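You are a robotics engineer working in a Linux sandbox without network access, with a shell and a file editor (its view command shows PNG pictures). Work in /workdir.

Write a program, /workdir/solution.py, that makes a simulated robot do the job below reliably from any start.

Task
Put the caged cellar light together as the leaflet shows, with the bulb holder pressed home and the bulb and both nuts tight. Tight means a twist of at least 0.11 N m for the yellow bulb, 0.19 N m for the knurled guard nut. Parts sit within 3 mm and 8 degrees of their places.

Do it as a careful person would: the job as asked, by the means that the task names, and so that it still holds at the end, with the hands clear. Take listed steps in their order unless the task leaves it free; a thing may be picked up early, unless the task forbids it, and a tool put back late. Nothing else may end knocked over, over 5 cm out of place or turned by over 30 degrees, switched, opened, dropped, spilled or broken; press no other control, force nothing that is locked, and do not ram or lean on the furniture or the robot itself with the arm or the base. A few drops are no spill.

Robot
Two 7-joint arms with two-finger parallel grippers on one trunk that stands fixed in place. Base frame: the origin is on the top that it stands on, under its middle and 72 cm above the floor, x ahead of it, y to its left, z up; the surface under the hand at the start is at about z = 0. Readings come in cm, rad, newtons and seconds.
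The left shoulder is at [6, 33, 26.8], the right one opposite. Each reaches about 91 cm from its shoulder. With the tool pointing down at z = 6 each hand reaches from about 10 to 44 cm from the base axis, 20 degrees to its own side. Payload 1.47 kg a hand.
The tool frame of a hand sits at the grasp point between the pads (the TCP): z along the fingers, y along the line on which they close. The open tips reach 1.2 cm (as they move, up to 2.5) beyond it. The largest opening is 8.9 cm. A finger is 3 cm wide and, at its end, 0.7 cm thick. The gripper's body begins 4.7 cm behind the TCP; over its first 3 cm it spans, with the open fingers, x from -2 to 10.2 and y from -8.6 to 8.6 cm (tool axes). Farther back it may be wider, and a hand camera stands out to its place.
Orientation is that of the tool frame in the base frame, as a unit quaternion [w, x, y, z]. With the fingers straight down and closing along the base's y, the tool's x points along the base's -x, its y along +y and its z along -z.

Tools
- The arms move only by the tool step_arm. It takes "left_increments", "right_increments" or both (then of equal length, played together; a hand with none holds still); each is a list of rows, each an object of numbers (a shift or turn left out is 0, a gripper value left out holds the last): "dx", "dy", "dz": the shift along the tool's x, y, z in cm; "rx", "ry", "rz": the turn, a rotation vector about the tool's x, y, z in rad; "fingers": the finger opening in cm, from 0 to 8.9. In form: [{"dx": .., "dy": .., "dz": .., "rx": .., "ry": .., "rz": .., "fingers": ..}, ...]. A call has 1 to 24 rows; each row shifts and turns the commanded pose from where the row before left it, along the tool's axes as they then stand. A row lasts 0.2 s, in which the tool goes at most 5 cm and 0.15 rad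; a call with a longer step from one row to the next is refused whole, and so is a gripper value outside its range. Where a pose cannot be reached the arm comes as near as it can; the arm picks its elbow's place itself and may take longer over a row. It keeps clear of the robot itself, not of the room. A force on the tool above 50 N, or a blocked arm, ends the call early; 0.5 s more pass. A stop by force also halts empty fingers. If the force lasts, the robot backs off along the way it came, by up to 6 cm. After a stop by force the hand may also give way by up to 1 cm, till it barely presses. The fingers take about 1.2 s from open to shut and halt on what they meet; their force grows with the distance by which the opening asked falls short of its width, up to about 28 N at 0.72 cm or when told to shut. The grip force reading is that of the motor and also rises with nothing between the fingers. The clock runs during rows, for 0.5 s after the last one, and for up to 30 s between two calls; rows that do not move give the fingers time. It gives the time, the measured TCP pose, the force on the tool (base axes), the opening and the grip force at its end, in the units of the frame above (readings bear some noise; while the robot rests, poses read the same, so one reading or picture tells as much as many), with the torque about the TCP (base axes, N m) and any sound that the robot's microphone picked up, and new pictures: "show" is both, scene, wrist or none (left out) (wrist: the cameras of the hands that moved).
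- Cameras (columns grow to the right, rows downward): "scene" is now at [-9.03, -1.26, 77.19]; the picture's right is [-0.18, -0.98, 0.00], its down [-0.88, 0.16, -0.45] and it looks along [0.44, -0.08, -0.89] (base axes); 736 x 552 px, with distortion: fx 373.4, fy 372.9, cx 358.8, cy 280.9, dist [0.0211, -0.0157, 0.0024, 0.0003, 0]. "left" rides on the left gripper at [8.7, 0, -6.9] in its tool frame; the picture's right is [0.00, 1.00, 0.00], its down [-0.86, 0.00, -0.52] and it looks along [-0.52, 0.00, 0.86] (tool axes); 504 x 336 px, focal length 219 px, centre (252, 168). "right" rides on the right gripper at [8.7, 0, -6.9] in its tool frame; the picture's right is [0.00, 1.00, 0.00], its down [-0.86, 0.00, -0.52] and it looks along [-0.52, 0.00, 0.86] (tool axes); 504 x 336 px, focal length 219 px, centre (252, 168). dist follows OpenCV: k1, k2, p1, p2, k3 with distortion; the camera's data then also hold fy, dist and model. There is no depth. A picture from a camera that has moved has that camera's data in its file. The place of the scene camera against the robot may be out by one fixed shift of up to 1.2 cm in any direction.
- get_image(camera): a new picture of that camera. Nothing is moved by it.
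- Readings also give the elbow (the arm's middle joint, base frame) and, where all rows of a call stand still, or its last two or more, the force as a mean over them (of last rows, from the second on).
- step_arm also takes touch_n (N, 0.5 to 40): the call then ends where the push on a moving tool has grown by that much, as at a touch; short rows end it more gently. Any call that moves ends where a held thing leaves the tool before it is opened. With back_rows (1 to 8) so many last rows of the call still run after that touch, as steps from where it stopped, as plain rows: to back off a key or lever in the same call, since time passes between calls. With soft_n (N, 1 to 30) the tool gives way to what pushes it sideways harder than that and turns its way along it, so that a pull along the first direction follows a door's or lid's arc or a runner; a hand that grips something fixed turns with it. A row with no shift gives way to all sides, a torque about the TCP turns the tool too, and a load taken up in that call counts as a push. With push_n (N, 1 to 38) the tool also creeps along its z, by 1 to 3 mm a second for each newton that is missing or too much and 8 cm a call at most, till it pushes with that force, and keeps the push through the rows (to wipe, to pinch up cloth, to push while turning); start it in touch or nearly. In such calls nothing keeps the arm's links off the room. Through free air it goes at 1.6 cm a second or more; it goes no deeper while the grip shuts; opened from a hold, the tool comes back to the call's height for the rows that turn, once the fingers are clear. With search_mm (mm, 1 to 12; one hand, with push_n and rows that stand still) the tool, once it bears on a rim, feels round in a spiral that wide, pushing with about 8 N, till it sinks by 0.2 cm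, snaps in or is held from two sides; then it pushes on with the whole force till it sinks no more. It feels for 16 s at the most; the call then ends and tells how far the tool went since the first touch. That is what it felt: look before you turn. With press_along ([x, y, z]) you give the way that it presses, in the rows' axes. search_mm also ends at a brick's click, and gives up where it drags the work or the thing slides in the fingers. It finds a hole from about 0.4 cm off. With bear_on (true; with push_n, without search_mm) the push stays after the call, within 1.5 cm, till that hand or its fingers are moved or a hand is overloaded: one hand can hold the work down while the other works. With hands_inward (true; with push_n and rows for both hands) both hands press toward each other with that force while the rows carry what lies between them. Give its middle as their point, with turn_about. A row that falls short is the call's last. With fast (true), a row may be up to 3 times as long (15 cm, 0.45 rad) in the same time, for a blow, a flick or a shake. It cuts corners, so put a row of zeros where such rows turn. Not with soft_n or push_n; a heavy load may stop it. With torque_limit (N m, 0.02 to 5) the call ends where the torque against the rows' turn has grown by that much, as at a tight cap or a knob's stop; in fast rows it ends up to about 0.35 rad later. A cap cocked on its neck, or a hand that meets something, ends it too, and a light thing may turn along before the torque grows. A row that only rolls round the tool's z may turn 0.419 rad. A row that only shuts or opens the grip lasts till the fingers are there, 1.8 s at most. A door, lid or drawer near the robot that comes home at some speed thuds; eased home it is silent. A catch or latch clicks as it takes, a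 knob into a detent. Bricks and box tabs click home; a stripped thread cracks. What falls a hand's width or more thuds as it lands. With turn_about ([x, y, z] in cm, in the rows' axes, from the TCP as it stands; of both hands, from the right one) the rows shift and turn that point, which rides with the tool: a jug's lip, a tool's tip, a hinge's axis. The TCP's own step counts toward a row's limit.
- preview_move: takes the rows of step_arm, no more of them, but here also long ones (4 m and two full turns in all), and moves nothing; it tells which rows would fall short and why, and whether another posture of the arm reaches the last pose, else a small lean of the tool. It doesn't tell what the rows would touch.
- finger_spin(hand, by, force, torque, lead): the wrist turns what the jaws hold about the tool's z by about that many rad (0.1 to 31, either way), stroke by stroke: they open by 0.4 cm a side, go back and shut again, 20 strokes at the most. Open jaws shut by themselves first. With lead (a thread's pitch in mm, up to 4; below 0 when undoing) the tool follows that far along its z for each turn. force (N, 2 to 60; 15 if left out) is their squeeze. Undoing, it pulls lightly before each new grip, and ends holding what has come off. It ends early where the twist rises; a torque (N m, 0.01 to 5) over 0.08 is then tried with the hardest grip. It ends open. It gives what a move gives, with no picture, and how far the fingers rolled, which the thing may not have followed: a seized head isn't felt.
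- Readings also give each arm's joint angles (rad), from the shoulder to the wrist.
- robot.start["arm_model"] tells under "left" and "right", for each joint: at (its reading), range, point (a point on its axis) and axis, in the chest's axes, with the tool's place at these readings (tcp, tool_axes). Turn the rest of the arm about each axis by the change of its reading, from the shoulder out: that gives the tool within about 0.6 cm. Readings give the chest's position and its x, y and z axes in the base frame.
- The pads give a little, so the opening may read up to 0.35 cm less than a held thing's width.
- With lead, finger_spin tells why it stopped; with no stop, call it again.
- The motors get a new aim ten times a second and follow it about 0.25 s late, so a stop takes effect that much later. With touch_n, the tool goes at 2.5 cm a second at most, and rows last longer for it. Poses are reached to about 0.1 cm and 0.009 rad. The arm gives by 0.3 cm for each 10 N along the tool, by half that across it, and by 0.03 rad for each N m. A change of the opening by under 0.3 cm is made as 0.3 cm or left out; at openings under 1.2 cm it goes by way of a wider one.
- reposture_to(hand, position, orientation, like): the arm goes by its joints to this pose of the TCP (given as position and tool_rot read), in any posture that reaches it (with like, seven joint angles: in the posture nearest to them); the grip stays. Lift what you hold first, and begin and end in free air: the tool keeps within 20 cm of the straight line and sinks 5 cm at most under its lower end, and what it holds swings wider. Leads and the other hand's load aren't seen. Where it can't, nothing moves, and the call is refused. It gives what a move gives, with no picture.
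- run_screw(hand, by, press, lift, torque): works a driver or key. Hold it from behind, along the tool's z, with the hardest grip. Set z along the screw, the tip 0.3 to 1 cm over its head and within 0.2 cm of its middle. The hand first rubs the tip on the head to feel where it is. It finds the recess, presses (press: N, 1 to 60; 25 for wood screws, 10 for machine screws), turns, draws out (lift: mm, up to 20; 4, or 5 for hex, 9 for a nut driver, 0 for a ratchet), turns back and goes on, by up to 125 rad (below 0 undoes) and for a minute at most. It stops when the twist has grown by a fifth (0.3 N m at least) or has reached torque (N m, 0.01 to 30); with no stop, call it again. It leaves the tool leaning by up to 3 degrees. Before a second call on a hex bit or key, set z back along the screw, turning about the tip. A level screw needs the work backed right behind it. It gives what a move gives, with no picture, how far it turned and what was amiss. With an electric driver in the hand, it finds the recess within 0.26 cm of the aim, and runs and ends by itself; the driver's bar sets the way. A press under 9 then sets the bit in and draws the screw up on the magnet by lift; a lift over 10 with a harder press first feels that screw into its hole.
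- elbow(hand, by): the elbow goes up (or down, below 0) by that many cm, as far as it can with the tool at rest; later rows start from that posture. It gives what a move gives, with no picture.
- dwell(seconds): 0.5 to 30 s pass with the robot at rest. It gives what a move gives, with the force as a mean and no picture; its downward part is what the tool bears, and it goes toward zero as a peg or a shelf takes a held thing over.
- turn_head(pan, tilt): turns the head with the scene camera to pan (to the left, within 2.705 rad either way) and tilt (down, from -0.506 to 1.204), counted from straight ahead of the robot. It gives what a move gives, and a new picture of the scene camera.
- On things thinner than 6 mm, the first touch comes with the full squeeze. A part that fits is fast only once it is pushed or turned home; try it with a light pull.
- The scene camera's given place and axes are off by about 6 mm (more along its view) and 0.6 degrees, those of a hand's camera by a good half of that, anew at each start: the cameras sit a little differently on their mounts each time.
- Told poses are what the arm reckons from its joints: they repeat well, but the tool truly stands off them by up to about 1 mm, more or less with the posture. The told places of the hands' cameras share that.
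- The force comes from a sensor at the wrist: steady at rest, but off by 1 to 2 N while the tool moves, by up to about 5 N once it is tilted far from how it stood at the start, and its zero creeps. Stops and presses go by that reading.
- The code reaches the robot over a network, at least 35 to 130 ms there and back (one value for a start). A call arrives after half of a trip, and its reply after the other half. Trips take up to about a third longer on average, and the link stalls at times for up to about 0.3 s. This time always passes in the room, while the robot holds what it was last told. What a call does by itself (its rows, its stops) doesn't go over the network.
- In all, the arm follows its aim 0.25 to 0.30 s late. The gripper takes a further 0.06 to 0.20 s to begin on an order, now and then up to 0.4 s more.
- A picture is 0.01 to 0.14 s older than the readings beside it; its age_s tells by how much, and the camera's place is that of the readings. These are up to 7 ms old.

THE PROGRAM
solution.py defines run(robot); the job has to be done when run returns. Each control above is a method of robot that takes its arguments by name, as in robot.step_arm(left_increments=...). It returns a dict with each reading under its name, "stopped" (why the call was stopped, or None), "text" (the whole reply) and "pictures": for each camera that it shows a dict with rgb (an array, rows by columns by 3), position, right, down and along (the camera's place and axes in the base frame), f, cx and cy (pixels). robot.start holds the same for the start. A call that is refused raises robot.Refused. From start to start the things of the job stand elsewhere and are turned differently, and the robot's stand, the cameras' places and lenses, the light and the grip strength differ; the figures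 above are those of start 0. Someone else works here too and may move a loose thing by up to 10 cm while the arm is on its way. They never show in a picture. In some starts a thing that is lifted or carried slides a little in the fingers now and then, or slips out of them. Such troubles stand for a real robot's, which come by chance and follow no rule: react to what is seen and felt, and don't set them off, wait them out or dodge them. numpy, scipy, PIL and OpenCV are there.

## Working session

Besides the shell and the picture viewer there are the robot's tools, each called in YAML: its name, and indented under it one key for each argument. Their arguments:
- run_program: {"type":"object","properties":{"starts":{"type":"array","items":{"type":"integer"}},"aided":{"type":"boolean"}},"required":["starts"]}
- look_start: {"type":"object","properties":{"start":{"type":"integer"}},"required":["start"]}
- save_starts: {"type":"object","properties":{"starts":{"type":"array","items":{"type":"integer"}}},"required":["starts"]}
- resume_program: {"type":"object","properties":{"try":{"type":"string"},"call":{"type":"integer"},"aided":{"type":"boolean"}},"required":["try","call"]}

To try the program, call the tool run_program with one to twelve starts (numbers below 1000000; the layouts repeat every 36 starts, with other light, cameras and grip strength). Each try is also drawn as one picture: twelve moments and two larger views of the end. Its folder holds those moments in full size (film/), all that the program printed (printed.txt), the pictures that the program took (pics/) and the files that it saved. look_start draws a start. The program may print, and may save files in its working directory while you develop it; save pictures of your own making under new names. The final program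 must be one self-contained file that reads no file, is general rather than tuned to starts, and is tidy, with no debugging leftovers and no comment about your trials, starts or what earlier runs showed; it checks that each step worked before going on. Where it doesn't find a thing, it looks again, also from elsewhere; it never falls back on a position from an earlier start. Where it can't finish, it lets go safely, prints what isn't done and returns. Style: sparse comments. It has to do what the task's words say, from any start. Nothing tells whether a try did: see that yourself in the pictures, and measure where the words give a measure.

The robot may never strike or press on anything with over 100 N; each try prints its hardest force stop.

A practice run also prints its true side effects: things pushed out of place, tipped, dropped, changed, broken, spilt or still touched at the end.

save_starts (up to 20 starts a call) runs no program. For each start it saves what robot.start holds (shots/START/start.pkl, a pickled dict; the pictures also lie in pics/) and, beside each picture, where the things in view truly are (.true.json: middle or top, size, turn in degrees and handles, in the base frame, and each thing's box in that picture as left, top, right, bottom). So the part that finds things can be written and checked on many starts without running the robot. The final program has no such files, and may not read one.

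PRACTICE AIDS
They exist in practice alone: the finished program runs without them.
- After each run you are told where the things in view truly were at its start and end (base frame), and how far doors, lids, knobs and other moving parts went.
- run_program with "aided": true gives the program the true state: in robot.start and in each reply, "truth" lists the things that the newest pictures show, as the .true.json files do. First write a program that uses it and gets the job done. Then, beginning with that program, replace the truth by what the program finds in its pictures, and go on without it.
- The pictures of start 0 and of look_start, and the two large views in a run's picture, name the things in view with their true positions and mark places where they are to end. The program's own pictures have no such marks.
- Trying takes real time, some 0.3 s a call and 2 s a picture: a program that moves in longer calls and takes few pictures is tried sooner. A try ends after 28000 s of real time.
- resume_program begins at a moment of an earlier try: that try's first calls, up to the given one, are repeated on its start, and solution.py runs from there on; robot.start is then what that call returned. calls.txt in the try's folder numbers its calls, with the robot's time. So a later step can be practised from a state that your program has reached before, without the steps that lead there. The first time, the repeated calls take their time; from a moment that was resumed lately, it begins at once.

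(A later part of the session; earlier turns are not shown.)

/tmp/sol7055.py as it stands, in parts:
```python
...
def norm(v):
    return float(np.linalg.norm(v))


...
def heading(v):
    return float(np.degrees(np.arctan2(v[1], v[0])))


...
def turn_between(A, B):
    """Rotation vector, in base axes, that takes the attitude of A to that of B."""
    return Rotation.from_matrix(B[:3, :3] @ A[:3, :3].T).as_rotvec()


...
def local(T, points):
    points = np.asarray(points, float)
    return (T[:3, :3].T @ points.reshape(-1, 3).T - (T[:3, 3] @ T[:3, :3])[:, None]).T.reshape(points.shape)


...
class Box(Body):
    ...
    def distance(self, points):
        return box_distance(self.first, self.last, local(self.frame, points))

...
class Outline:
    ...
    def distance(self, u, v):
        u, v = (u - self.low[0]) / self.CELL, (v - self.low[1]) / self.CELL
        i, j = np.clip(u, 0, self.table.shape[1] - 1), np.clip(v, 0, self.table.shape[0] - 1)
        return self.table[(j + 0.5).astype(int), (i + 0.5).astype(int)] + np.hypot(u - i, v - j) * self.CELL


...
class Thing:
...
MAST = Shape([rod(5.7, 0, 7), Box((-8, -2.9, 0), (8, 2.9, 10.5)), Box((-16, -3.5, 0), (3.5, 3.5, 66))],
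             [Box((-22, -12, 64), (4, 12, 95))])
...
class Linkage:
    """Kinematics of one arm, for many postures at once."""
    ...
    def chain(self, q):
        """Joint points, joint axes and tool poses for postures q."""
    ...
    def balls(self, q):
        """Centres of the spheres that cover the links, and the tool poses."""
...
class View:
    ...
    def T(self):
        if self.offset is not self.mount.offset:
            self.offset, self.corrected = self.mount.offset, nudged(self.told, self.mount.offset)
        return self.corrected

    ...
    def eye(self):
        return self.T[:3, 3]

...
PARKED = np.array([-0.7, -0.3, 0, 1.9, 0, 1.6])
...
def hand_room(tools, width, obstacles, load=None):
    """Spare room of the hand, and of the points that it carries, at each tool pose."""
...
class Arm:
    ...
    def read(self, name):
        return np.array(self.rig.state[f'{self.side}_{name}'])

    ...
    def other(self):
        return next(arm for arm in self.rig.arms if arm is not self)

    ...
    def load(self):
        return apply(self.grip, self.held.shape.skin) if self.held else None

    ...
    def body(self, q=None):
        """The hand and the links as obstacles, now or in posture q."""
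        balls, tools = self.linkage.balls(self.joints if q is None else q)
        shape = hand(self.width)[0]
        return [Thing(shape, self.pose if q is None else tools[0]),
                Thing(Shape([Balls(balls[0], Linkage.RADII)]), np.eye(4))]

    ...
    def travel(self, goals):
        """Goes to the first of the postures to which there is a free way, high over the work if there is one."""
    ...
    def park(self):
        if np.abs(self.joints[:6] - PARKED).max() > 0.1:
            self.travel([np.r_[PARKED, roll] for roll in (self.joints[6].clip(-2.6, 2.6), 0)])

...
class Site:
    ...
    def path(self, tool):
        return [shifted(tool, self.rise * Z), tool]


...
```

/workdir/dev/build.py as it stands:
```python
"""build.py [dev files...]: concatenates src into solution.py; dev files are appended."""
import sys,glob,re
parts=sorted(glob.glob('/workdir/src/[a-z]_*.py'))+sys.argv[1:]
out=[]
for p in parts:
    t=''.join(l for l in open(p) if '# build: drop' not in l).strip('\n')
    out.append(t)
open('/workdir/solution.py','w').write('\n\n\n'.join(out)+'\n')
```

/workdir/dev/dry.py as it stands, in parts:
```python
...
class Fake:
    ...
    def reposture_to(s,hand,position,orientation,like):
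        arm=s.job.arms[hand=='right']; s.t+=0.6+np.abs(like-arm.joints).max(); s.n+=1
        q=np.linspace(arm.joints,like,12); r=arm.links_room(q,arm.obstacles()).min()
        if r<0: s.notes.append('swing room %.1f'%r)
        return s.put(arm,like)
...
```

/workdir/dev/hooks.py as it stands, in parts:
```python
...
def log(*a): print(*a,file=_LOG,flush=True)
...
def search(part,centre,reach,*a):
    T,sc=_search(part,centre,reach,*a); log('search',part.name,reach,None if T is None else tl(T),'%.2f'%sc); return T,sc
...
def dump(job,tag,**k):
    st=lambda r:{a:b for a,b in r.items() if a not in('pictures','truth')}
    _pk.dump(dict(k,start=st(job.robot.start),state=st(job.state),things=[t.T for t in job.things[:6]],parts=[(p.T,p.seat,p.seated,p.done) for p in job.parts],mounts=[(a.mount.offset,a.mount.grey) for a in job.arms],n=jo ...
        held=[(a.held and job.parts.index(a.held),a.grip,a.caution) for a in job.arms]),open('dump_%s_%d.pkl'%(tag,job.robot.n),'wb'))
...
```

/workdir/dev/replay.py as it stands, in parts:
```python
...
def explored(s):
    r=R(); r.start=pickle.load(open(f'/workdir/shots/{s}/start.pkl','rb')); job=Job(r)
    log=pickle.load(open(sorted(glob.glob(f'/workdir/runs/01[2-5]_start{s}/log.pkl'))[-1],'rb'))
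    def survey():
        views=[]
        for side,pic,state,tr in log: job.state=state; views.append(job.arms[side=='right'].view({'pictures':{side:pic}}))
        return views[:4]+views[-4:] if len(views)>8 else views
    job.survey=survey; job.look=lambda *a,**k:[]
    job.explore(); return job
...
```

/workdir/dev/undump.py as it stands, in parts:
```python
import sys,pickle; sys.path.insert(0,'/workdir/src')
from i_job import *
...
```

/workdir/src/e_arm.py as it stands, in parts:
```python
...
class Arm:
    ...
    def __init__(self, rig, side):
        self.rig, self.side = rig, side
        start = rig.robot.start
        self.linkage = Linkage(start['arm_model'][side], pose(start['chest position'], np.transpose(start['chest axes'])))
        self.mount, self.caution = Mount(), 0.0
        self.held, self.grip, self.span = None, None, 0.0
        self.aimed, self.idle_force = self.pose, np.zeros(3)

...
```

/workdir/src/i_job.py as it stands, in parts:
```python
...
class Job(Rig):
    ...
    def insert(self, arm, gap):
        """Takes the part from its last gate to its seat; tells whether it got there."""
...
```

```bash
cd /workdir && cat dev/undump.py && cat > /tmp/ref.py <<'EOF'
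import sys,re,glob,pickle; sys.path.insert(0,'/workdir/src')
from i_job import *
np.set_printoptions(precision=1,suppress=True,linewidth=200)
class R: pass
for f in sorted(glob.glob('/workdir/runs/04[12]_start*/log.txt')):
    s=int(re.search(r'start(\d+)',f).group(1)); r=R(); r.start=pickle.load(open(f'/workdir/shots/{s}/start.pkl','rb')); job=Job(r)
    for l in open(f):
        if 'REFUSED' in l:
            d=eval(l[l.index('{'):l.index('}')+1]); q0=np.array(eval(l[l.index('from')+5:])); arm=job.arms[d['hand']=='right']
            q=np.linspace(q0,d['like'],21); balls,T=arm.linkage.balls(q)
            m=Thing(MAST,np.eye(4)).distance(balls,99)-Linkage.RADII
            c=arm.other.linkage.column.distance(balls,99)-Linkage.RADII
            ob=np.min([t.distance(balls,99) for t in arm.other.body(np.r_[PARKED,0])],0)-Linkage.RADII
            i,j=np.unravel_index(m.argmin(),m.shape); i2,j2=np.unravel_index(ob.argmin(),ob.shape)
            pts=T[:,:3,3]; bulge=np.linalg.norm(pts-np.linspace(pts[0],pts[-1],21),axis=1).max()
            print(s,l.split()[0],d['hand'][0],'mast %.1f at s%d ball %d'%(m.min(),i,j),balls[i,j],'end %.1f'%m[-1].min(),'col %.1f'%c.min(),'other %.1f s%d b%d'%(ob.min(),i2,j2),'bulge %.0f'%bulge,'handmast %.1f'%hand_room(T,5,[Thing(MAST,np.eye(4))]).min(), r.start['chest position'])
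print(job.arms[0].linkage.balls(np.r_[PARKED,0])[0][0]); print(job.arms[1].linkage.balls(np.r_[PARKED,0])[0][0])
EOF
OMP_NUM_THREADS=1 python /tmp/ref.py
```

```text
import sys,pickle; sys.path.insert(0,'/workdir/src')
from i_job import *
np.set_printoptions(precision=2,suppress=True,linewidth=200)
class R:
    class Refused(Exception): pass
def undump(path):
    d=pickle.load(open(path,'rb')); r=R(); r.start=d['start']; job=Job(r); job.state=d['state']
    for t,T in zip(job.things,d['things']): t.T=T
    for p,v in zip(job.parts,d['parts']): p.T,p.seat,p.seated,p.done=v
    for a,(o,g),(h,grip,c) in zip(job.arms,d['mounts'],d['held']):
        a.mount.offset,a.mount.grey=o,g; a.held=None if h is None else job.parts[h]; a.grip=grip; a.caution=c; a.aimed=a.pose
    job.canopy=Thing(Shape(hull=[LOOSE_ROOM]),job.board.T)
    return job,d
6 #600 l mast 6.2 at s0 ball 4 [ 7.8 23.  60.4] end 10.0 col 6.8 other 5.8 s20 b9 bulge 2 handmast 2.0 [0.01, 0.01, 26.8]
1 #84 l mast 7.6 at s20 ball 3 [15.6 12.5 46.2] end 7.6 col 0.3 other 1.8 s20 b9 bulge 10 handmast 2.0 [0.0, -0.01, 26.81]
10 #366 l mast 5.5 at s20 ball 5 [14.3  5.4 53.7] end 5.5 col 7.1 other 6.3 s20 b11 bulge 7 handmast 2.0 [-0.01, 0.0, 26.81]
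10 #381 l mast 5.5 at s20 ball 5 [14.3  5.4 53.7] end 5.5 col 7.1 other 6.3 s20 b11 bulge 7 handmast 2.0 [-0.01, 0.0, 26.81]
10 #395 l mast 6.4 at s20 ball 6 [15.4 -1.  53.9] end 6.4 col 7.0 other 4.3 s20 b11 bulge 7 handmast 2.0 [-0.01, 0.0, 26.81]
13 #142 l mast 5.8 at s20 ball 3 [14.2 11.4 45.6] end 5.8 col 5.1 other 5.1 s20 b11 bulge 2 handmast 2.0 [-0.0, -0.01, 26.82]
13 #177 l mast 5.8 at s20 ball 3 [14.2 11.4 45.6] end 5.8 col 5.1 other 5.1 s20 b11 bulge 2 handmast 2.0 [-0.0, -0.01, 26.82]
13 #212 l mast 4.2 at s20 ball 3 [12.4 11.  45.9] end 4.2 col 4.8 other 5.0 s20 b11 bulge 2 handmast 2.0 [-0.0, -0.01, 26.82]
2 #376 l mast 5.1 at s20 ball 4 [14.2  6.3 54.7] end 5.1 col 7.6 other 7.6 s20 b11 bulge 7 handmast 2.0 [0.0, 0.0, 26.79]
2 #391 l mast 5.1 at s20 ball 4 [14.3  6.1 54.4] end 5.1 col 7.4 other 7.6 s20 b11 bulge 7 handmast 2.0 [0.0, 0.0, 26.79]
2 #406 l mast 8.6 at s20 ball 4 [16.9  9.3 56.4] end 8.6 col 9.7 other 9.2 s20 b11 bulge 7 handmast 2.0 [0.0, 0.0, 26.79]
3 #369 l mast 4.7 at s20 ball 4 [13.5  7.3 55.1] end 4.7 col 7.8 other 7.8 s20 b11 bulge 8 handmast 2.0 [-0.0, -0.02, 26.81]
3 #383 l mast 4.7 at s20 ball 4 [13.6  7.1 54.9] end 4.7 col 7.8 other 7.8 s20 b11 bulge 8 handmast 2.0 [-0.0, -0.02, 26.81]
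3 #398 l mast 7.1 at s20 ball 5 [16.   5.2 52.3] end 7.1 col 7.3 other 6.7 s20 b11 bulge 8 handmast 2.0 [-0.0, -0.02, 26.81]
6 #286 r mast 4.1 at s5 ball 9 [-14.7 -20.2  60.7] end 22.4 col 45.8 other 36.2 s4 b11 bulge 7 handmast 2.0 [0.01, 0.01, 26.8]
6 #307 l mast 3.7 at s20 ball 6 [12.7  2.  50.9] end 3.7 col 7.0 other 5.5 s20 b11 bulge 7 handmast 2.0 [0.01, 0.01, 26.8]
6 #327 l mast 2.6 at s20 ball 6 [11.6  0.5 51.2] end 2.6 col 5.5 other 3.7 s20 b9 bulge 7 handmast 2.0 [0.01, 0.01, 26.8]
7 #291 l mast 4.7 at s20 ball 5 [13.6  4.1 52.8] end 4.7 col 6.0 other 5.6 s20 b11 bulge 8 handmast 2.0 [0.0, -0.02, 26.8]
7 #306 l mast 4.7 at s20 ball 5 [13.6  4.1 52.8] end 4.7 col 6.1 other 5.6 s20 b11 bulge 8 handmast 2.0 [0.0, -0.02, 26.8]
7 #321 l mast 4.4 at s20 ball 5 [13.4  4.  52.8] end 4.4 col 5.6 other 5.1 s20 b11 bulge 8 handmast 2.0 [0.0, -0.02, 26.8]
8 #125 l mast 1.4 at s20 ball 6 [10.4 -3.2 42.8] end 1.4 col 1.0 other 0.7 s20 b9 bulge 10 handmast 2.0 [-0.0, 0.02, 26.82]
8 #140 l mast 2.6 at s20 ball 6 [11.6  1.1 50. ] end 2.6 col 4.7 other 3.2 s20 b11 bulge 9 handmast 2.0 [-0.0, 0.02, 26.82]
8 #154 l mast 2.1 at s20 ball 5 [11.1  3.5 47.9] end 2.1 col 3.3 other 3.9 s20 b9 bulge 10 handmast 2.0 [-0.0, 0.02, 26.82]
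[[ 4.  31.3 35.2]
 [ 2.  29.7 43.6]
 [ 0.4 28.3 50.6]
 [ 3.2 30.7 56.4]
 [ 8.6 35.2 63.9]
 [13.8 39.6 63.7]
 [19.1 44.1 63.5]
 [24.3 48.5 63.3]
 [29.6 52.9 63.1]
 [35.4 57.8 64. ]
 [35.2 57.6 59.5]
 [35.  57.5 55.5]]
[[  4.  -31.3  35.2]
 [  2.  -29.6  43.6]
 [  0.4 -28.2  50.6]
 [  3.2 -30.6  56.4]
 [  8.6 -35.2  63.9]
 [ 13.9 -39.6  63.7]
 [ 19.1 -44.   63.5]
 [ 24.4 -48.4  63.3]
 [ 29.6 -52.8  63.1]
 [ 35.5 -57.8  64. ]
 [ 35.3 -57.6  59.5]
 [ 35.1 -57.4  55.5]]
```

```bash
cd /workdir && cat > dev/p1.py <<'EOF'
import pickle
def run(robot):
    job=Job(robot); L,Rr=job.arms; rng=np.random.default_rng(1); out=[]
    def go(arm,q):
        T=arm.linkage.chain(q)[2][0]
        try:
            job.state=robot.reposture_to(hand=arm.side,position=T[:3,3].tolist(),orientation=np.roll(Rotation.from_matrix(T[:3,:3]).as_quat(),1).tolist(),like=list(map(float,q)))
            arm.aimed=arm.pose; return None
        except robot.Refused as e: return str(e)
    Rr.park(); L.park()
    lines=[]
    while len(lines)<26:
        q=rng.uniform((0,-0.4,-0.5,0.7,-0.8,0.4,-3),(0,0.9,1.0,2.4,0.8,2.1,3)); T=L.linkage.chain(q)[2][0]
        if 19<T[2,3]<30 and T[2,2]<-0.75 and 25<norm((T[:3,3]-L.linkage.shoulder)[:2])<68:
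            q[0]=np.radians(heading(T[:3,3]-L.linkage.shoulder))+0.75
            qs=q+np.outer(np.arange(0,1.2,.05),np.eye(7)[0]); tools=L.linkage.chain(qs)[2]
            if hand_room(tools,8.9,[job.canopy]).min()>1: lines.append(q)
    for phase,other in enumerate([np.r_[PARKED,0],np.array([-1.4,0.35,0,1.7,0,1.3,0])]):
        for q in lines if phase==0 else lines[:14]:
            try: L.travel([q])
            except Trouble as e: print('skip',e); continue
            if np.abs(Rr.joints-other).max()>.1: print(go(Rr,other))
            lo,hi,why=0,1.3,''
            for _ in range(6):
                m=(lo+hi)/2; r=go(L,q+m*np.eye(7)[0])
                if r: hi,why=m,r
                else: lo=m
            tools=L.linkage.chain(L.joints+np.outer(np.arange(0,.31,.02),np.eye(7)[0]))[2]
            rows=[dict(zip(('dx','dy','dz','rx','ry','rz'),np.r_[local(a,b[:3,3]),turn_between(a,b)@a[:3,:3]].round(5).tolist())) for a,b in zip(tools,tools[1:])]
            text=robot.preview_move(left_increments=rows)['text']
            out.append(dict(phase=phase,q=q,lo=lo,hi=hi,why=why,at=L.joints,other=Rr.joints,text=text))
            pickle.dump(out,open('probe.pkl','wb'))
            go(L,q+min(lo,.2)*np.eye(7)[0])
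    print(len(out))
EOF
python dev/build.py dev/p1.py
```

```text
(no output)
```

run_program:
  starts: [1]

```text
start 1: the program ran to its end; ended at 467 s after 383 calls; force stops 0; side effects: none; picture: runs/043_start1/film.png
truly, at the start (base frame, cm): copper collar middle [19.9, -31.0, 1.6], turned 143.0 degrees; globe gasket middle [26.2, 13.8, 2.3], turned -90.0 degrees; glass globe middle [45.3, -5.6, 6.1], turned -144.0 degrees; wire guard middle [40.5, 13.8, 7.7], turned 94.0 degrees; porcelain bulb holder middle [36.2, -26.0, 4.2], turned -90.0 degrees; yellow bulb middle [42.9, -40.5, 1.7], turned -60.0 degrees; knurled guard nut middle [27.2, -37.9, 2.0], turned 165.0 degrees; knurled guard nut middle [18.6, -21.3, 0.8], turned -73.0 degrees; light base middle [31.8, -11.0, 3.9], turned -90.0 degrees; cellar light leaflet middle [61.5, -13.1, 13.3], turned -91.0 degrees; light parts board middle [31.2, -11.0, 1.6], turned -90.0 degrees
truly, at the end (base frame, cm): copper collar middle [19.9, -31.0, 1.6], turned 143.0 degrees; globe gasket middle [26.2, 13.8, 2.3], turned -90.0 degrees; glass globe middle [45.3, -5.6, 6.1], turned -144.0 degrees; wire guard middle [40.5, 13.8, 7.7], turned 94.0 degrees; porcelain bulb holder middle [36.2, -26.0, 4.2], turned -90.0 degrees; yellow bulb middle [42.9, -40.5, 1.7], turned -60.0 degrees; knurled guard nut middle [27.2, -37.9, 2.0], turned 165.0 degrees; knurled guard nut middle [18.6, -21.3, 0.8], turned -73.0 degrees; light base middle [31.8, -11.0, 3.9], turned -90.0 degrees; light parts board middle [31.2, -11.0, 1.6], turned -90.0 degrees; cellar light leaflet middle [61.5, -13.1, 13.3], turned -91.0 degrees; projector lamp middle [34.8, 31.3, 4.6], turned -90.0 degrees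; knurled hood nut middle [26.5, 30.0, 1.8], turned -90.0 degrees; barrel holder middle [44.0, 31.3, 4.0], turned -90.0 degrees; knurled hood nut middle [26.5, 35.6, 1.8], turned -90.0 degrees
None
None
40
```

```bash
cd /workdir; cat > /tmp/ref2.py <<'EOF'
import sys,re,glob,pickle; sys.path.insert(0,'/workdir/src')
from i_job import *
np.set_printoptions(precision=1,suppress=True,linewidth=200)
class R: pass
r=R(); r.start=pickle.load(open(f'/workdir/shots/1/start.pkl','rb')); job=Job(r); arm=job.arms[0]
D=pickle.load(open('runs/043_start1/probe.pkl','rb'))
for k,d in enumerate(D):
    q=d['at']; balls,T=arm.linkage.balls(q); balls=balls[0]
    m=Thing(MAST,np.eye(4)).distance(balls,99)-Linkage.RADII
    c=arm.other.linkage.column.distance(balls,99)-Linkage.RADII
    ob=np.min([t.distance(balls,99) for t in arm.other.body(d['other'])],0)-Linkage.RADII
    t=d['text']; t=t[t.find('short'):][:70] if 'short' in t else t[:70]
    print(d['phase'],'%.2f'%d['lo'],T[0,:3,3],'mast %.1f b%d'%(m.min(),m.argmin()),balls[m.argmin()],'col %.1f other %.1f'%(c.min(),ob.min()),'dq %.2f'%np.abs(q-d['q']-d['lo']*np.eye(7)[0]).max(),repr(t))
print(set(d['why'] for d in D)); print(D[0]['text']); print(D[3]['text'])
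EOF
OMP_NUM_THREADS=1 python /tmp/ref2.py
```

```text
0 0.69 [ 9.3  7.8 26.2] mast -8.0 b10 [-1.3 -0.3 43.1] col 24.4 other 15.7 dq 0.07 'short: row 1, 2, 3, 4, 5, 6, 7, 8, 9, 10, 11, 12, 13, 14, 15 (row 1: t'
0 1.02 [-2.  -8.1 26.2] mast -5.0 b7 [ 4.   0.2 53.8] col 12.7 other 3.7 dq 0.62 'short: row 1, 2, 3, 4, 5, 6, 7, 8, 9, 10, 11, 12, 13, 14, 15 (row 1: t'
0 0.57 [ 17.8 -12.7  20.1] mast 1.4 b6 [10.4  1.3 51.7] col 7.7 other 4.0 dq 0.04 'short: row 2, 3, 4, 5, 6, 7, 8, 9, 10, 11, 12, 13, 14, 15 (row 2: the '
0 0.85 [ 4.9 -0.6 22.2] mast -8.9 b7 [-2.3  0.1 49.3] col 15.1 other 7.5 dq 0.22 'short: row 1, 2, 3, 4, 5, 6, 7, 8, 9, 10, 11, 12, 13, 14, 15 (row 1: t'
0 0.51 [ 22.1 -16.7  27. ] mast 2.6 b6 [11.1  6.3 54.5] col 12.6 other 8.5 dq 0.55 'short: row 1, 2, 3, 4, 5, 6, 7, 8, 9, 10, 11, 12, 13, 14, 15 (row 1: t'
0 0.91 [ 2.3 -7.4 21.9] mast -8.9 b8 [-2.  -1.4 46.7] col 15.9 other 9.4 dq 0.06 'short: row 3, 4, 5, 6, 7, 8, 9, 10, 11, 12, 13, 14, 15 (row 3: the arm'
0 0.95 [ 1.1 -3.2 26.9] mast -10.3 b8 [-1.1 -0.  52.4] col 19.0 other 9.8 dq 0.03 'short: row 1, 2, 3, 4, 5, 6, 7, 8, 9, 10, 11, 12, 13, 14, 15 (row 1: t'
0 0.91 [ 3.4  5.2 21.5] mast -7.8 b8 [ 2.5 -2.5 46.1] col 15.4 other 9.3 dq 0.06 'short: row 2, 3, 4, 5, 6, 7, 8, 9, 10, 11, 12, 13, 14, 15 (row 2: the '
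0 1.28 [-12.4  -4.5  26.3] mast -7.3 b7 [-2.9 -1.7 53.2] col 16.5 other 3.9 dq 0.02 'every row is in reach'
0 0.91 [ 2.5 -4.5 21.2] mast -0.7 b8 [ 9.6 -2.5 45.9] col 14.5 other 11.0 dq 0.01 'short: row 1, 2, 3, 4, 5, 6, 7, 8, 9, 10, 11, 12, 13, 14, 15 (row 1: t'
0 1.02 [-1.9 -6.8 26.6] mast -0.6 b6 [ 8.1  5.  55.2] col 11.3 other 5.9 dq 0.16 'short: row 2, 3, 4, 5, 6, 7, 8, 9, 10, 11, 12, 13, 14, 15 (row 2: the '
0 0.59 [ 16.3 -10.3  23.5] mast 4.2 b4 [ 9.6 19.7 60.3] col 16.5 other 14.8 dq 0.19 'short: row 2, 3, 4, 5, 6, 7, 8, 9, 10, 11, 12, 13, 14, 15 (row 2: the '
0 0.63 [ 15.9 -17.7  25.5] mast 0.6 b8 [10.6 -5.3 47.6] col 11.1 other 7.1 dq 0.34 'short: row 1, 2, 3, 4, 5, 6, 7, 8, 9, 10, 11, 12, 13, 14, 15 (row 1: t'
0 0.55 [17.7 -8.8 25.1] mast 0.3 b5 [ 9.3  2.8 55.6] col 7.5 other 3.4 dq 0.06 'short: row 2, 3, 4, 5, 6, 7, 8, 9, 10, 11, 12, 13, 14, 15 (row 2: the '
0 0.71 [ 9.1  4.6 21. ] mast -8.2 b8 [-1.2  2.1 44.6] col 19.9 other 13.4 dq 0.01 'short: row 4, 5, 6, 7, 8, 9, 10, 11, 12, 13, 14, 15 (row 4: the arm wo'
0 1.22 [-11.5  -8.5  28.2] mast -8.8 b8 [-2.6  1.5 50.3] col 19.6 other 11.3 dq 0.08 'short: row 1, 2, 3, 4, 5, 6, 7, 8, 9, 10, 11, 12, 13, 14, 15 (row 1: t'
0 0.85 [ 4.9 -4.6 21.9] mast -0.7 b6 [ 8.3  1.3 52.7] col 8.3 other 2.0 dq 0.02 'short: row 4, 5, 6, 7, 8, 9, 10, 11, 12, 13, 14, 15 (row 4: the arm wo'
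0 0.59 [ 18.3 -18.6  29.6] mast 6.2 b4 [12.8 19.6 60.4] col 20.1 other 18.5 dq 0.02 'short: row 2, 3, 4, 5, 6, 7, 8, 9, 10, 11, 12, 13, 14, 15 (row 2: the '
0 0.95 [ 1.  -4.3 22. ] mast 1.3 b7 [ 9.8  6.1 48.5] col 17.5 other 15.4 dq 0.00 'short: row 2, 3, 4, 5, 6, 7, 8, 9, 10, 11, 12, 13, 14, 15 (row 2: the '
0 0.63 [ 15.5 -15.9  29.7] mast -3.8 b8 [ 6.  -5.2 51.2] col 12.7 other 5.3 dq 0.09 'short: row 1, 2, 3, 4, 5, 6, 7, 8, 9, 10, 11, 12, 13, 14, 15 (row 1: t'
0 0.87 [ 3.9 -8.6 23. ] mast -7.5 b7 [-3.9 -1.5 50.1] col 12.8 other 6.4 dq 0.06 'short: row 10, 11, 12, 13, 14, 15 (row 10: the arm would meet the robo'
0 0.83 [  5.4 -10.4  27.9] mast -8.9 b8 [-2.5 -1.4 50.7] col 16.5 other 8.9 dq 0.07 'short: row 4, 5, 6, 7, 8, 9, 10, 11, 12, 13, 14, 15 (row 4: the arm wo'
0 1.20 [-9.3 -6.  22.6] mast -8.0 b7 [-4.8 -1.  51.2] col 16.3 other 6.3 dq 0.01 'short: row 1, 2, 3, 4, 5, 6, 7, 8, 9, 10, 11, 12, 13, 14, 15 (row 1: t'
0 0.95 [ 1.2 -3.4 25.1] mast -7.3 b7 [-3.4 -1.7 52.2] col 14.9 other 5.7 dq 0.05 'short: row 2, 3, 4, 5, 6, 7, 8, 9, 10, 11, 12, 13, 14, 15 (row 2: the '
0 0.55 [17.8 -9.1 26.1] mast -2.9 b6 [ 6.1  0.8 54.2] col 8.0 other 0.3 dq 0.09 'short: row 2, 3, 4, 5, 6, 7, 8, 9, 10, 11, 12, 13, 14, 15 (row 2: the '
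0 1.14 [-7.7 -8.5 29.1] mast -2.9 b8 [ 6.7 -5.8 50.3] col 12.7 other 6.3 dq 0.08 'short: row 2, 3, 4, 5, 6, 7, 8, 9, 10, 11, 12, 13, 14, 15 (row 2: the '
1 0.69 [ 9.3  7.8 26.3] mast -8.0 b10 [-1.2 -0.3 43.1] col 24.4 other 26.2 dq 0.07 'short: row 1, 2, 3, 4, 5, 6, 7, 8, 9, 10, 11, 12, 13, 14, 15 (row 1: t'
1 1.02 [-2.  -8.1 26.2] mast -4.8 b7 [ 4.2  0.2 53.7] col 12.7 other 14.0 dq 0.62 'short: row 1, 2, 3, 4, 5, 6, 7, 8, 9, 10, 11, 12, 13, 14, 15 (row 1: t'
1 1.18 [-10.5 -11.2  20.1] mast -8.3 b7 [-11.3  -0.7  48.4] col 20.1 other 21.6 dq 0.09 'short: row 10, 11, 12, 13, 14, 15 (row 10: the arm would meet the robo'
1 0.85 [ 4.9 -0.6 22.2] mast -8.8 b7 [-2.4  0.2 49.3] col 15.1 other 16.7 dq 0.08 'short: row 1, 2, 3, 4, 5, 6, 7, 8, 9, 10, 11, 12, 13, 14, 15 (row 1: t'
1 0.95 [ -1.  -18.8  27. ] mast -8.3 b7 [-2.5  0.7 51.6] col 13.8 other 14.9 dq 0.71 'short: row 1, 2, 3, 4, 5, 6, 7, 8, 9, 10, 11, 12, 13, 14, 15 (row 1: t'
1 0.91 [ 2.3 -7.5 21.9] mast -8.7 b8 [-2.1 -1.6 46.6] col 15.7 other 17.6 dq 0.08 'short: row 3, 4, 5, 6, 7, 8, 9, 10, 11, 12, 13, 14, 15 (row 3: the arm'
1 0.95 [ 1.1 -3.2 26.9] mast -10.2 b8 [-1.1  0.1 52.4] col 19.1 other 20.6 dq 0.03 'short: row 1, 2, 3, 4, 5, 6, 7, 8, 9, 10, 11, 12, 13, 14, 15 (row 1: t'
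1 0.91 [ 3.4  5.2 21.4] mast -7.7 b8 [ 2.6 -2.4 46.1] col 15.4 other 16.8 dq 0.06 'short: row 2, 3, 4, 5, 6, 7, 8, 9, 10, 11, 12, 13, 14, 15 (row 2: the '
1 1.28 [-12.4  -4.5  26.3] mast -7.3 b7 [-2.9 -1.7 53.2] col 16.5 other 17.3 dq 0.04 'every row is in reach'
1 0.91 [ 2.6 -4.4 21.3] mast -0.6 b8 [ 9.7 -2.5 46. ] col 14.5 other 16.4 dq 0.01 'short: row 1, 2, 3, 4, 5, 6, 7, 8, 9, 10, 11, 12, 13, 14, 15 (row 1: t'
1 1.02 [-1.7 -6.7 26.5] mast -0.5 b6 [ 8.2  5.1 55.1] col 11.4 other 12.9 dq 0.07 'short: row 2, 3, 4, 5, 6, 7, 8, 9, 10, 11, 12, 13, 14, 15 (row 2: the '
1 1.14 [-7.9 -9.3 23.6] mast -7.3 b7 [-1.7  1.7 51.4] col 14.8 other 16.5 dq 0.17 'short: row 2, 3, 4, 5, 6, 7, 8, 9, 10, 11, 12, 13, 14, 15 (row 2: the '
1 1.00 [ -2.9 -17.9  25.5] mast -7.4 b7 [-2.   1.6 50.7] col 13.7 other 15.0 dq 0.33 'short: row 1, 2, 3, 4, 5, 6, 7, 8, 9, 10, 11, 12, 13, 14, 15 (row 1: t'
1 0.98 [-0.6 -9.9 25.1] mast -6.8 b6 [-5.1 -2.2 53.5] col 9.8 other 11.3 dq 0.06 'every row is in reach'
{'', 'it found no way there; nothing moved'}
left hand would fall short: row 1, 2, 3, 4, 5, 6, 7, 8, 9, 10, 11, 12, 13, 14, 15 (row 1: the arm would meet the robot's body; short by 0.3 cm and 0.017 rad; no clear posture reaches the last pose from here; it does with the tool turned by [-0.157, -0.14, -0.157] rad about the base axes)
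left hand would fall short: row 1, 2, 3, 4, 5, 6, 7, 8, 9, 10, 11, 12, 13, 14, 15 (row 1: the arm would meet the robot's body; short by 0.6 cm and 0.017 rad; no clear posture reaches the last pose from here; it does with the tool turned by [0.122, -0.489, -0.105] rad about the base axes)
```

```bash
cd /workdir && cat > /tmp/ref3.py <<'EOF'
exec(open('/tmp/ref2.py').read().split('for k,d')[0])
np.set_printoptions(precision=2,suppress=True,linewidth=200)
for k,d in enumerate(D):
    t=d['text']; t=t[t.find('(')+1:].split(';')[0]
    P,A,T=arm.linkage.chain(d['at'])
    print(k,d['phase'],t[:50],'| q',d['at'],'asked',(d['q']+d['lo']*np.eye(7)[0])[:3],'elbow',P[0,3].round(0),'wrist',P[0,5].round(0),'tcp',T[0,:3,3].round(0))
print(D[0]['other'],D[-1]['other'])
print(r.start['arm_model']['left'])
EOF
OMP_NUM_THREADS=1 python /tmp/ref3.py
```

```text
0 0 row 1: the arm would meet the robot's body | q [ 1.5  -0.38  0.29  2.35 -0.33  1.67 -0.36] asked [ 1.56 -0.38  0.24] elbow [ 4. 39. 56.] wrist [-2.  5. 49.] tcp [ 9.  8. 26.]
1 0 row 1: the arm would meet the robot's body | q [ 1.37 -0.03  0.26  1.96  0.25  1.44 -2.81] asked [ 1.98 -0.03 -0.35] elbow [ 6. 28. 56.] wrist [ 4. -6. 51.] tcp [-2. -8. 26.]
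2 0 row 2: the arm would meet the other arm | q [ 1.29  0.17  0.17  1.9  -0.31  1.28 -1.43] asked [1.33 0.17 0.12] elbow [ 8. 23. 55.] wrist [ 12. -11.  45.] tcp [ 18. -13.  20.]
3 0 row 1: the arm would meet the robot's body | q [ 1.63  0.03  0.2   2.05 -0.29  1.66 -0.78] asked [ 1.84  0.03 -0.02] elbow [ 5. 27. 56.] wrist [-4. -6. 46.] tcp [ 5. -1. 22.]
4 0 row 1: the arm would meet the other arm | q [ 1.28  0.    0.1   2.   -0.41  0.97  0.48] asked [ 1.82 -0.   -0.44] elbow [ 7. 28. 56.] wrist [13. -6. 49.] tcp [ 22. -17.  27.]
5 0 row 3: the arm would meet the robot's body | q [ 1.65 -0.12  0.14  2.2  -0.26  1.18 -0.13] asked [ 1.72 -0.12  0.08] elbow [ 5. 32. 57.] wrist [-2. -1. 47.] tcp [ 2. -7. 22.]
6 0 row 1: the arm would meet the robot's body | q [ 1.53 -0.22  0.22  2.13 -0.07  1.42 -2.42] asked [ 1.56 -0.22  0.19] elbow [ 5. 34. 57.] wrist [-1. -0. 52.] tcp [ 1. -3. 27.]
7 0 row 2: the arm would meet the robot's body | q [ 0.77 -0.17  0.84  2.2   0.09  1.66  1.11] asked [ 0.83 -0.16  0.78] elbow [ 2. 31. 56.] wrist [ 3. -2. 46.] tcp [ 3.  5. 21.]
8 0 every row is in reach | q [ 1.12  0.1   0.76  1.85  0.26  1.56 -0.9 ] asked [1.14 0.1  0.73] elbow [ 6. 25. 56.] wrist [-5. -8. 51.] tcp [-12.  -4.  26.]
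9 0 row 1: the arm would meet the robot's body | q [ 1.62 -0.1  -0.14  2.2   0.32  1.31  2.06] asked [ 1.62 -0.1  -0.15] elbow [ 7. 31. 56.] wrist [10. -2. 46.] tcp [ 2. -4. 21.]
10 0 row 2: the arm would meet the robot's body | q [ 1.67  0.03 -0.18  1.94  0.47  1.58 -1.93] asked [ 1.82  0.03 -0.34] elbow [ 6. 27. 56.] wrist [ 9. -8. 50.] tcp [-2. -7. 27.]
11 0 row 2: the arm would meet the other arm | q [ 0.58 -0.04  0.66  2.05  0.22  1.2  -0.66] asked [ 0.77 -0.04  0.48] elbow [ 7. 29. 56.] wrist [18. -4. 48.] tcp [ 16. -10.  24.]
12 0 row 1: the arm would meet the other arm | q [ 0.73 -0.03  0.71  2.07 -0.22  0.88 -2.95] asked [ 1.07 -0.03  0.37] elbow [ 6. 28. 56.] wrist [11. -5. 48.] tcp [ 16. -18.  26.]
13 0 row 2: the arm would meet the other arm | q [ 1.57  0.35 -0.18  1.54 -0.17  1.82  1.77] asked [ 1.63  0.36 -0.25] elbow [ 7. 18. 53.] wrist [ 13. -16.  49.] tcp [18. -9. 25.]
14 0 row 4: the arm would meet the robot's body | q [ 0.89 -0.34  0.8   2.36 -0.18  1.46 -2.31] asked [ 0.9  -0.34  0.79] elbow [-1. 35. 56.] wrist [-1.  2. 45.] tcp [ 9.  5. 21.]
15 0 row 1: the arm would meet the robot's body | q [ 1.3  -0.28  0.46  2.21  0.57  1.06  1.93] asked [ 1.38 -0.27  0.39] elbow [ 3. 36. 56.] wrist [-3.  2. 50.] tcp [-12.  -9.  28.]
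16 0 row 4: the arm would meet the robot's body | q [1.13 0.18 0.44 1.87 0.04 1.67 2.39] asked [1.15 0.17 0.42] elbow [ 8. 23. 55.] wrist [  8. -11.  47.] tcp [ 5. -5. 22.]
17 0 row 2: the arm would meet the other arm | q [ 0.47  0.02  0.65  1.97  0.68  1.06 -2.41] asked [0.45 0.02 0.67] elbow [ 9. 28. 56.] wrist [24. -3. 50.] tcp [ 18. -19.  30.]
18 0 row 2: the arm would meet the robot's body | q [ 0.68 -0.24  0.65  2.31  0.72  1.35 -2.13] asked [ 0.68 -0.24  0.65] elbow [ 2. 32. 56.] wrist [12.  1. 45.] tcp [ 1. -4. 22.]
19 0 row 1: the arm would meet the other arm | q [ 1.21 -0.07  0.35  2.   -0.5   1.1   0.55] asked [ 1.3  -0.06  0.26] elbow [ 5. 30. 56.] wrist [ 6. -5. 51.] tcp [ 15. -16.  30.]
20 0 row 10: the arm would meet the robot's body | q [ 1.55  0.1   0.32  1.95 -0.44  1.5  -1.59] asked [1.61 0.1  0.26] elbow [ 5. 25. 55.] wrist [-6. -7. 47.] tcp [ 4. -9. 23.]
21 0 row 4: the arm would meet the robot's body | q [ 1.33 -0.17  0.43  2.11 -0.39  1.22  2.75] asked [ 1.4  -0.17  0.37] elbow [ 4. 33. 56.] wrist [-2. -1. 51.] tcp [  5. -10.  28.]
22 0 row 1: the arm would meet the robot's body | q [1.35 0.09 0.56 1.92 0.05 1.44 2.7 ] asked [1.35 0.09 0.56] elbow [ 5. 25. 56.] wrist [-7. -7. 48.] tcp [-9. -6. 23.]
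23 0 row 2: the arm would meet the robot's body | q [ 1.03  0.13  0.88  1.88 -0.3   1.74 -1.33] asked [1.07 0.12 0.84] elbow [ 6. 25. 55.] wrist [-6. -8. 50.] tcp [ 1. -3. 25.]
24 0 row 2: the arm would meet the other arm | q [ 1.62  0.17 -0.07  1.78 -0.47  1.62 -2.76] asked [ 1.71  0.18 -0.15] elbow [ 6. 23. 55.] wrist [  6. -12.  49.] tcp [18. -9. 26.]
25 0 row 2: the arm would meet the robot's body | q [ 0.56 -0.07  0.96  2.    0.71  1.49 -1.61] asked [ 0.65 -0.06  0.88] elbow [ 5. 29. 56.] wrist [ 7. -6. 50.] tcp [-8. -9. 29.]
26 1 row 1: the arm would meet the robot's body | q [ 1.49 -0.38  0.3   2.35 -0.33  1.67 -0.36] asked [ 1.56 -0.38  0.24] elbow [ 4. 39. 56.] wrist [-2.  5. 49.] tcp [ 9.  8. 26.]
27 1 row 1: the arm would meet the robot's body | q [ 1.36 -0.03  0.26  1.96  0.26  1.43 -2.81] asked [ 1.98 -0.03 -0.35] elbow [ 6. 28. 56.] wrist [ 4. -6. 51.] tcp [-2. -8. 26.]
28 1 row 10: the arm would meet the robot's body | q [ 1.85  0.17  0.21  1.9  -0.32  1.28 -1.42] asked [1.94 0.17 0.12] elbow [ 2. 24. 55.] wrist [-14.  -6.  45.] tcp [-10. -11.  20.]
29 1 row 1: the arm would meet the robot's body | q [ 1.76  0.03  0.06  2.05 -0.29  1.66 -0.78] asked [ 1.84  0.03 -0.02] elbow [ 5. 27. 56.] wrist [-4. -6. 46.] tcp [ 5. -1. 22.]
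30 1 row 1: the arm would meet the robot's body | q [ 1.56  0.    0.27  2.   -0.41  0.96  0.47] asked [ 2.27 -0.   -0.44] elbow [ 5. 28. 56.] wrist [-4. -5. 49.] tcp [ -1. -19.  27.]
31 1 row 3: the arm would meet the robot's body | q [ 1.64 -0.12  0.15  2.19 -0.26  1.19 -0.12] asked [ 1.72 -0.12  0.08] elbow [ 5. 31. 57.] wrist [-2. -2. 47.] tcp [ 2. -7. 22.]
32 1 row 1: the arm would meet the robot's body | q [ 1.53 -0.22  0.22  2.13 -0.07  1.42 -2.42] asked [ 1.56 -0.22  0.19] elbow [ 5. 34. 57.] wrist [-1.  0. 52.] tcp [ 1. -3. 27.]
33 1 row 2: the arm would meet the robot's body | q [ 0.78 -0.17  0.83  2.2   0.1   1.65  1.11] asked [ 0.83 -0.16  0.78] elbow [ 2. 31. 56.] wrist [ 3. -2. 46.] tcp [ 3.  5. 21.]
34 1 every row is in reach | q [ 1.1   0.1   0.78  1.85  0.26  1.56 -0.9 ] asked [1.14 0.1  0.73] elbow [ 6. 25. 56.] wrist [-5. -8. 51.] tcp [-12.  -4.  26.]
35 1 row 1: the arm would meet the robot's body | q [ 1.61 -0.1  -0.14  2.2   0.32  1.32  2.06] asked [ 1.62 -0.1  -0.15] elbow [ 7. 31. 56.] wrist [10. -3. 46.] tcp [ 3. -4. 21.]
36 1 row 2: the arm would meet the robot's body | q [ 1.75  0.03 -0.27  1.94  0.47  1.58 -1.93] asked [ 1.82  0.03 -0.34] elbow [ 6. 27. 56.] wrist [ 9. -7. 50.] tcp [-2. -7. 27.]
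37 1 row 2: the arm would meet the robot's body | q [ 1.15 -0.04  0.65  2.05  0.21  1.2  -0.66] asked [ 1.32 -0.04  0.48] elbow [ 4. 29. 56.] wrist [-3. -4. 48.] tcp [-8. -9. 24.]
38 1 row 1: the arm would meet the robot's body | q [ 1.11 -0.03  0.69  2.07 -0.22  0.88 -2.95] asked [ 1.44 -0.03  0.37] elbow [ 4. 29. 56.] wrist [-3. -4. 48.] tcp [ -3. -18.  26.]
39 1 every row is in reach | q [ 2.01  0.35 -0.19  1.54 -0.18  1.82  1.77] asked [ 2.05  0.36 -0.25] elbow [ 1. 19. 53.] wrist [ -8. -15.  49.] tcp [ -1. -10.  25.]
[-0.65 -0.3  -0.04  1.9  -0.01  1.59  0.01] [-1.36  0.35 -0.05  1.7   0.02  1.3  -0.02]
{'at': [0.66672, 0.01641, 0.14643, 1.63729, -0.00244, 1.48842, -2.32844], 'range': [[-3.05433, 3.05433], [-2.02458, 2.05949], [-3.05433, 3.05433], [-0.05236, 3.15905], [-3.05433, 3.05433], [-1.65806, 3.10669], [-3.05433, 3.05433]], 'point': [[6.0, 33.0, 0.0], [6.0, 33.0, 0.0], [6.38, 32.7, 29.3], [9.98, 28.89, 29.21], [33.89, 3.64, 34.11], [33.89, 3.64, 34.11], [39.11, -1.88, 24.41]], 'axis': [[0.0, 0.0, -1.0], [0.6184, 0.7859, 0.0], [-0.0129, 0.0101, -0.9999], [0.7264, 0.6872, -0.0024], [-0.6847, 0.7241, 0.0826], [0.7266, 0.6871, 0.0], [0.0003, -0.0002, 1.0]], 'slides': [False, False, False, False, False, False, False], 'tcp': [39.11, -1.88, 9.43], 'tool_axes': [[-1.0, 0.0001, 0.0003], [0.0001, 1.0, 0.0002], [-0.0003, 0.0002, -1.0]]}
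```

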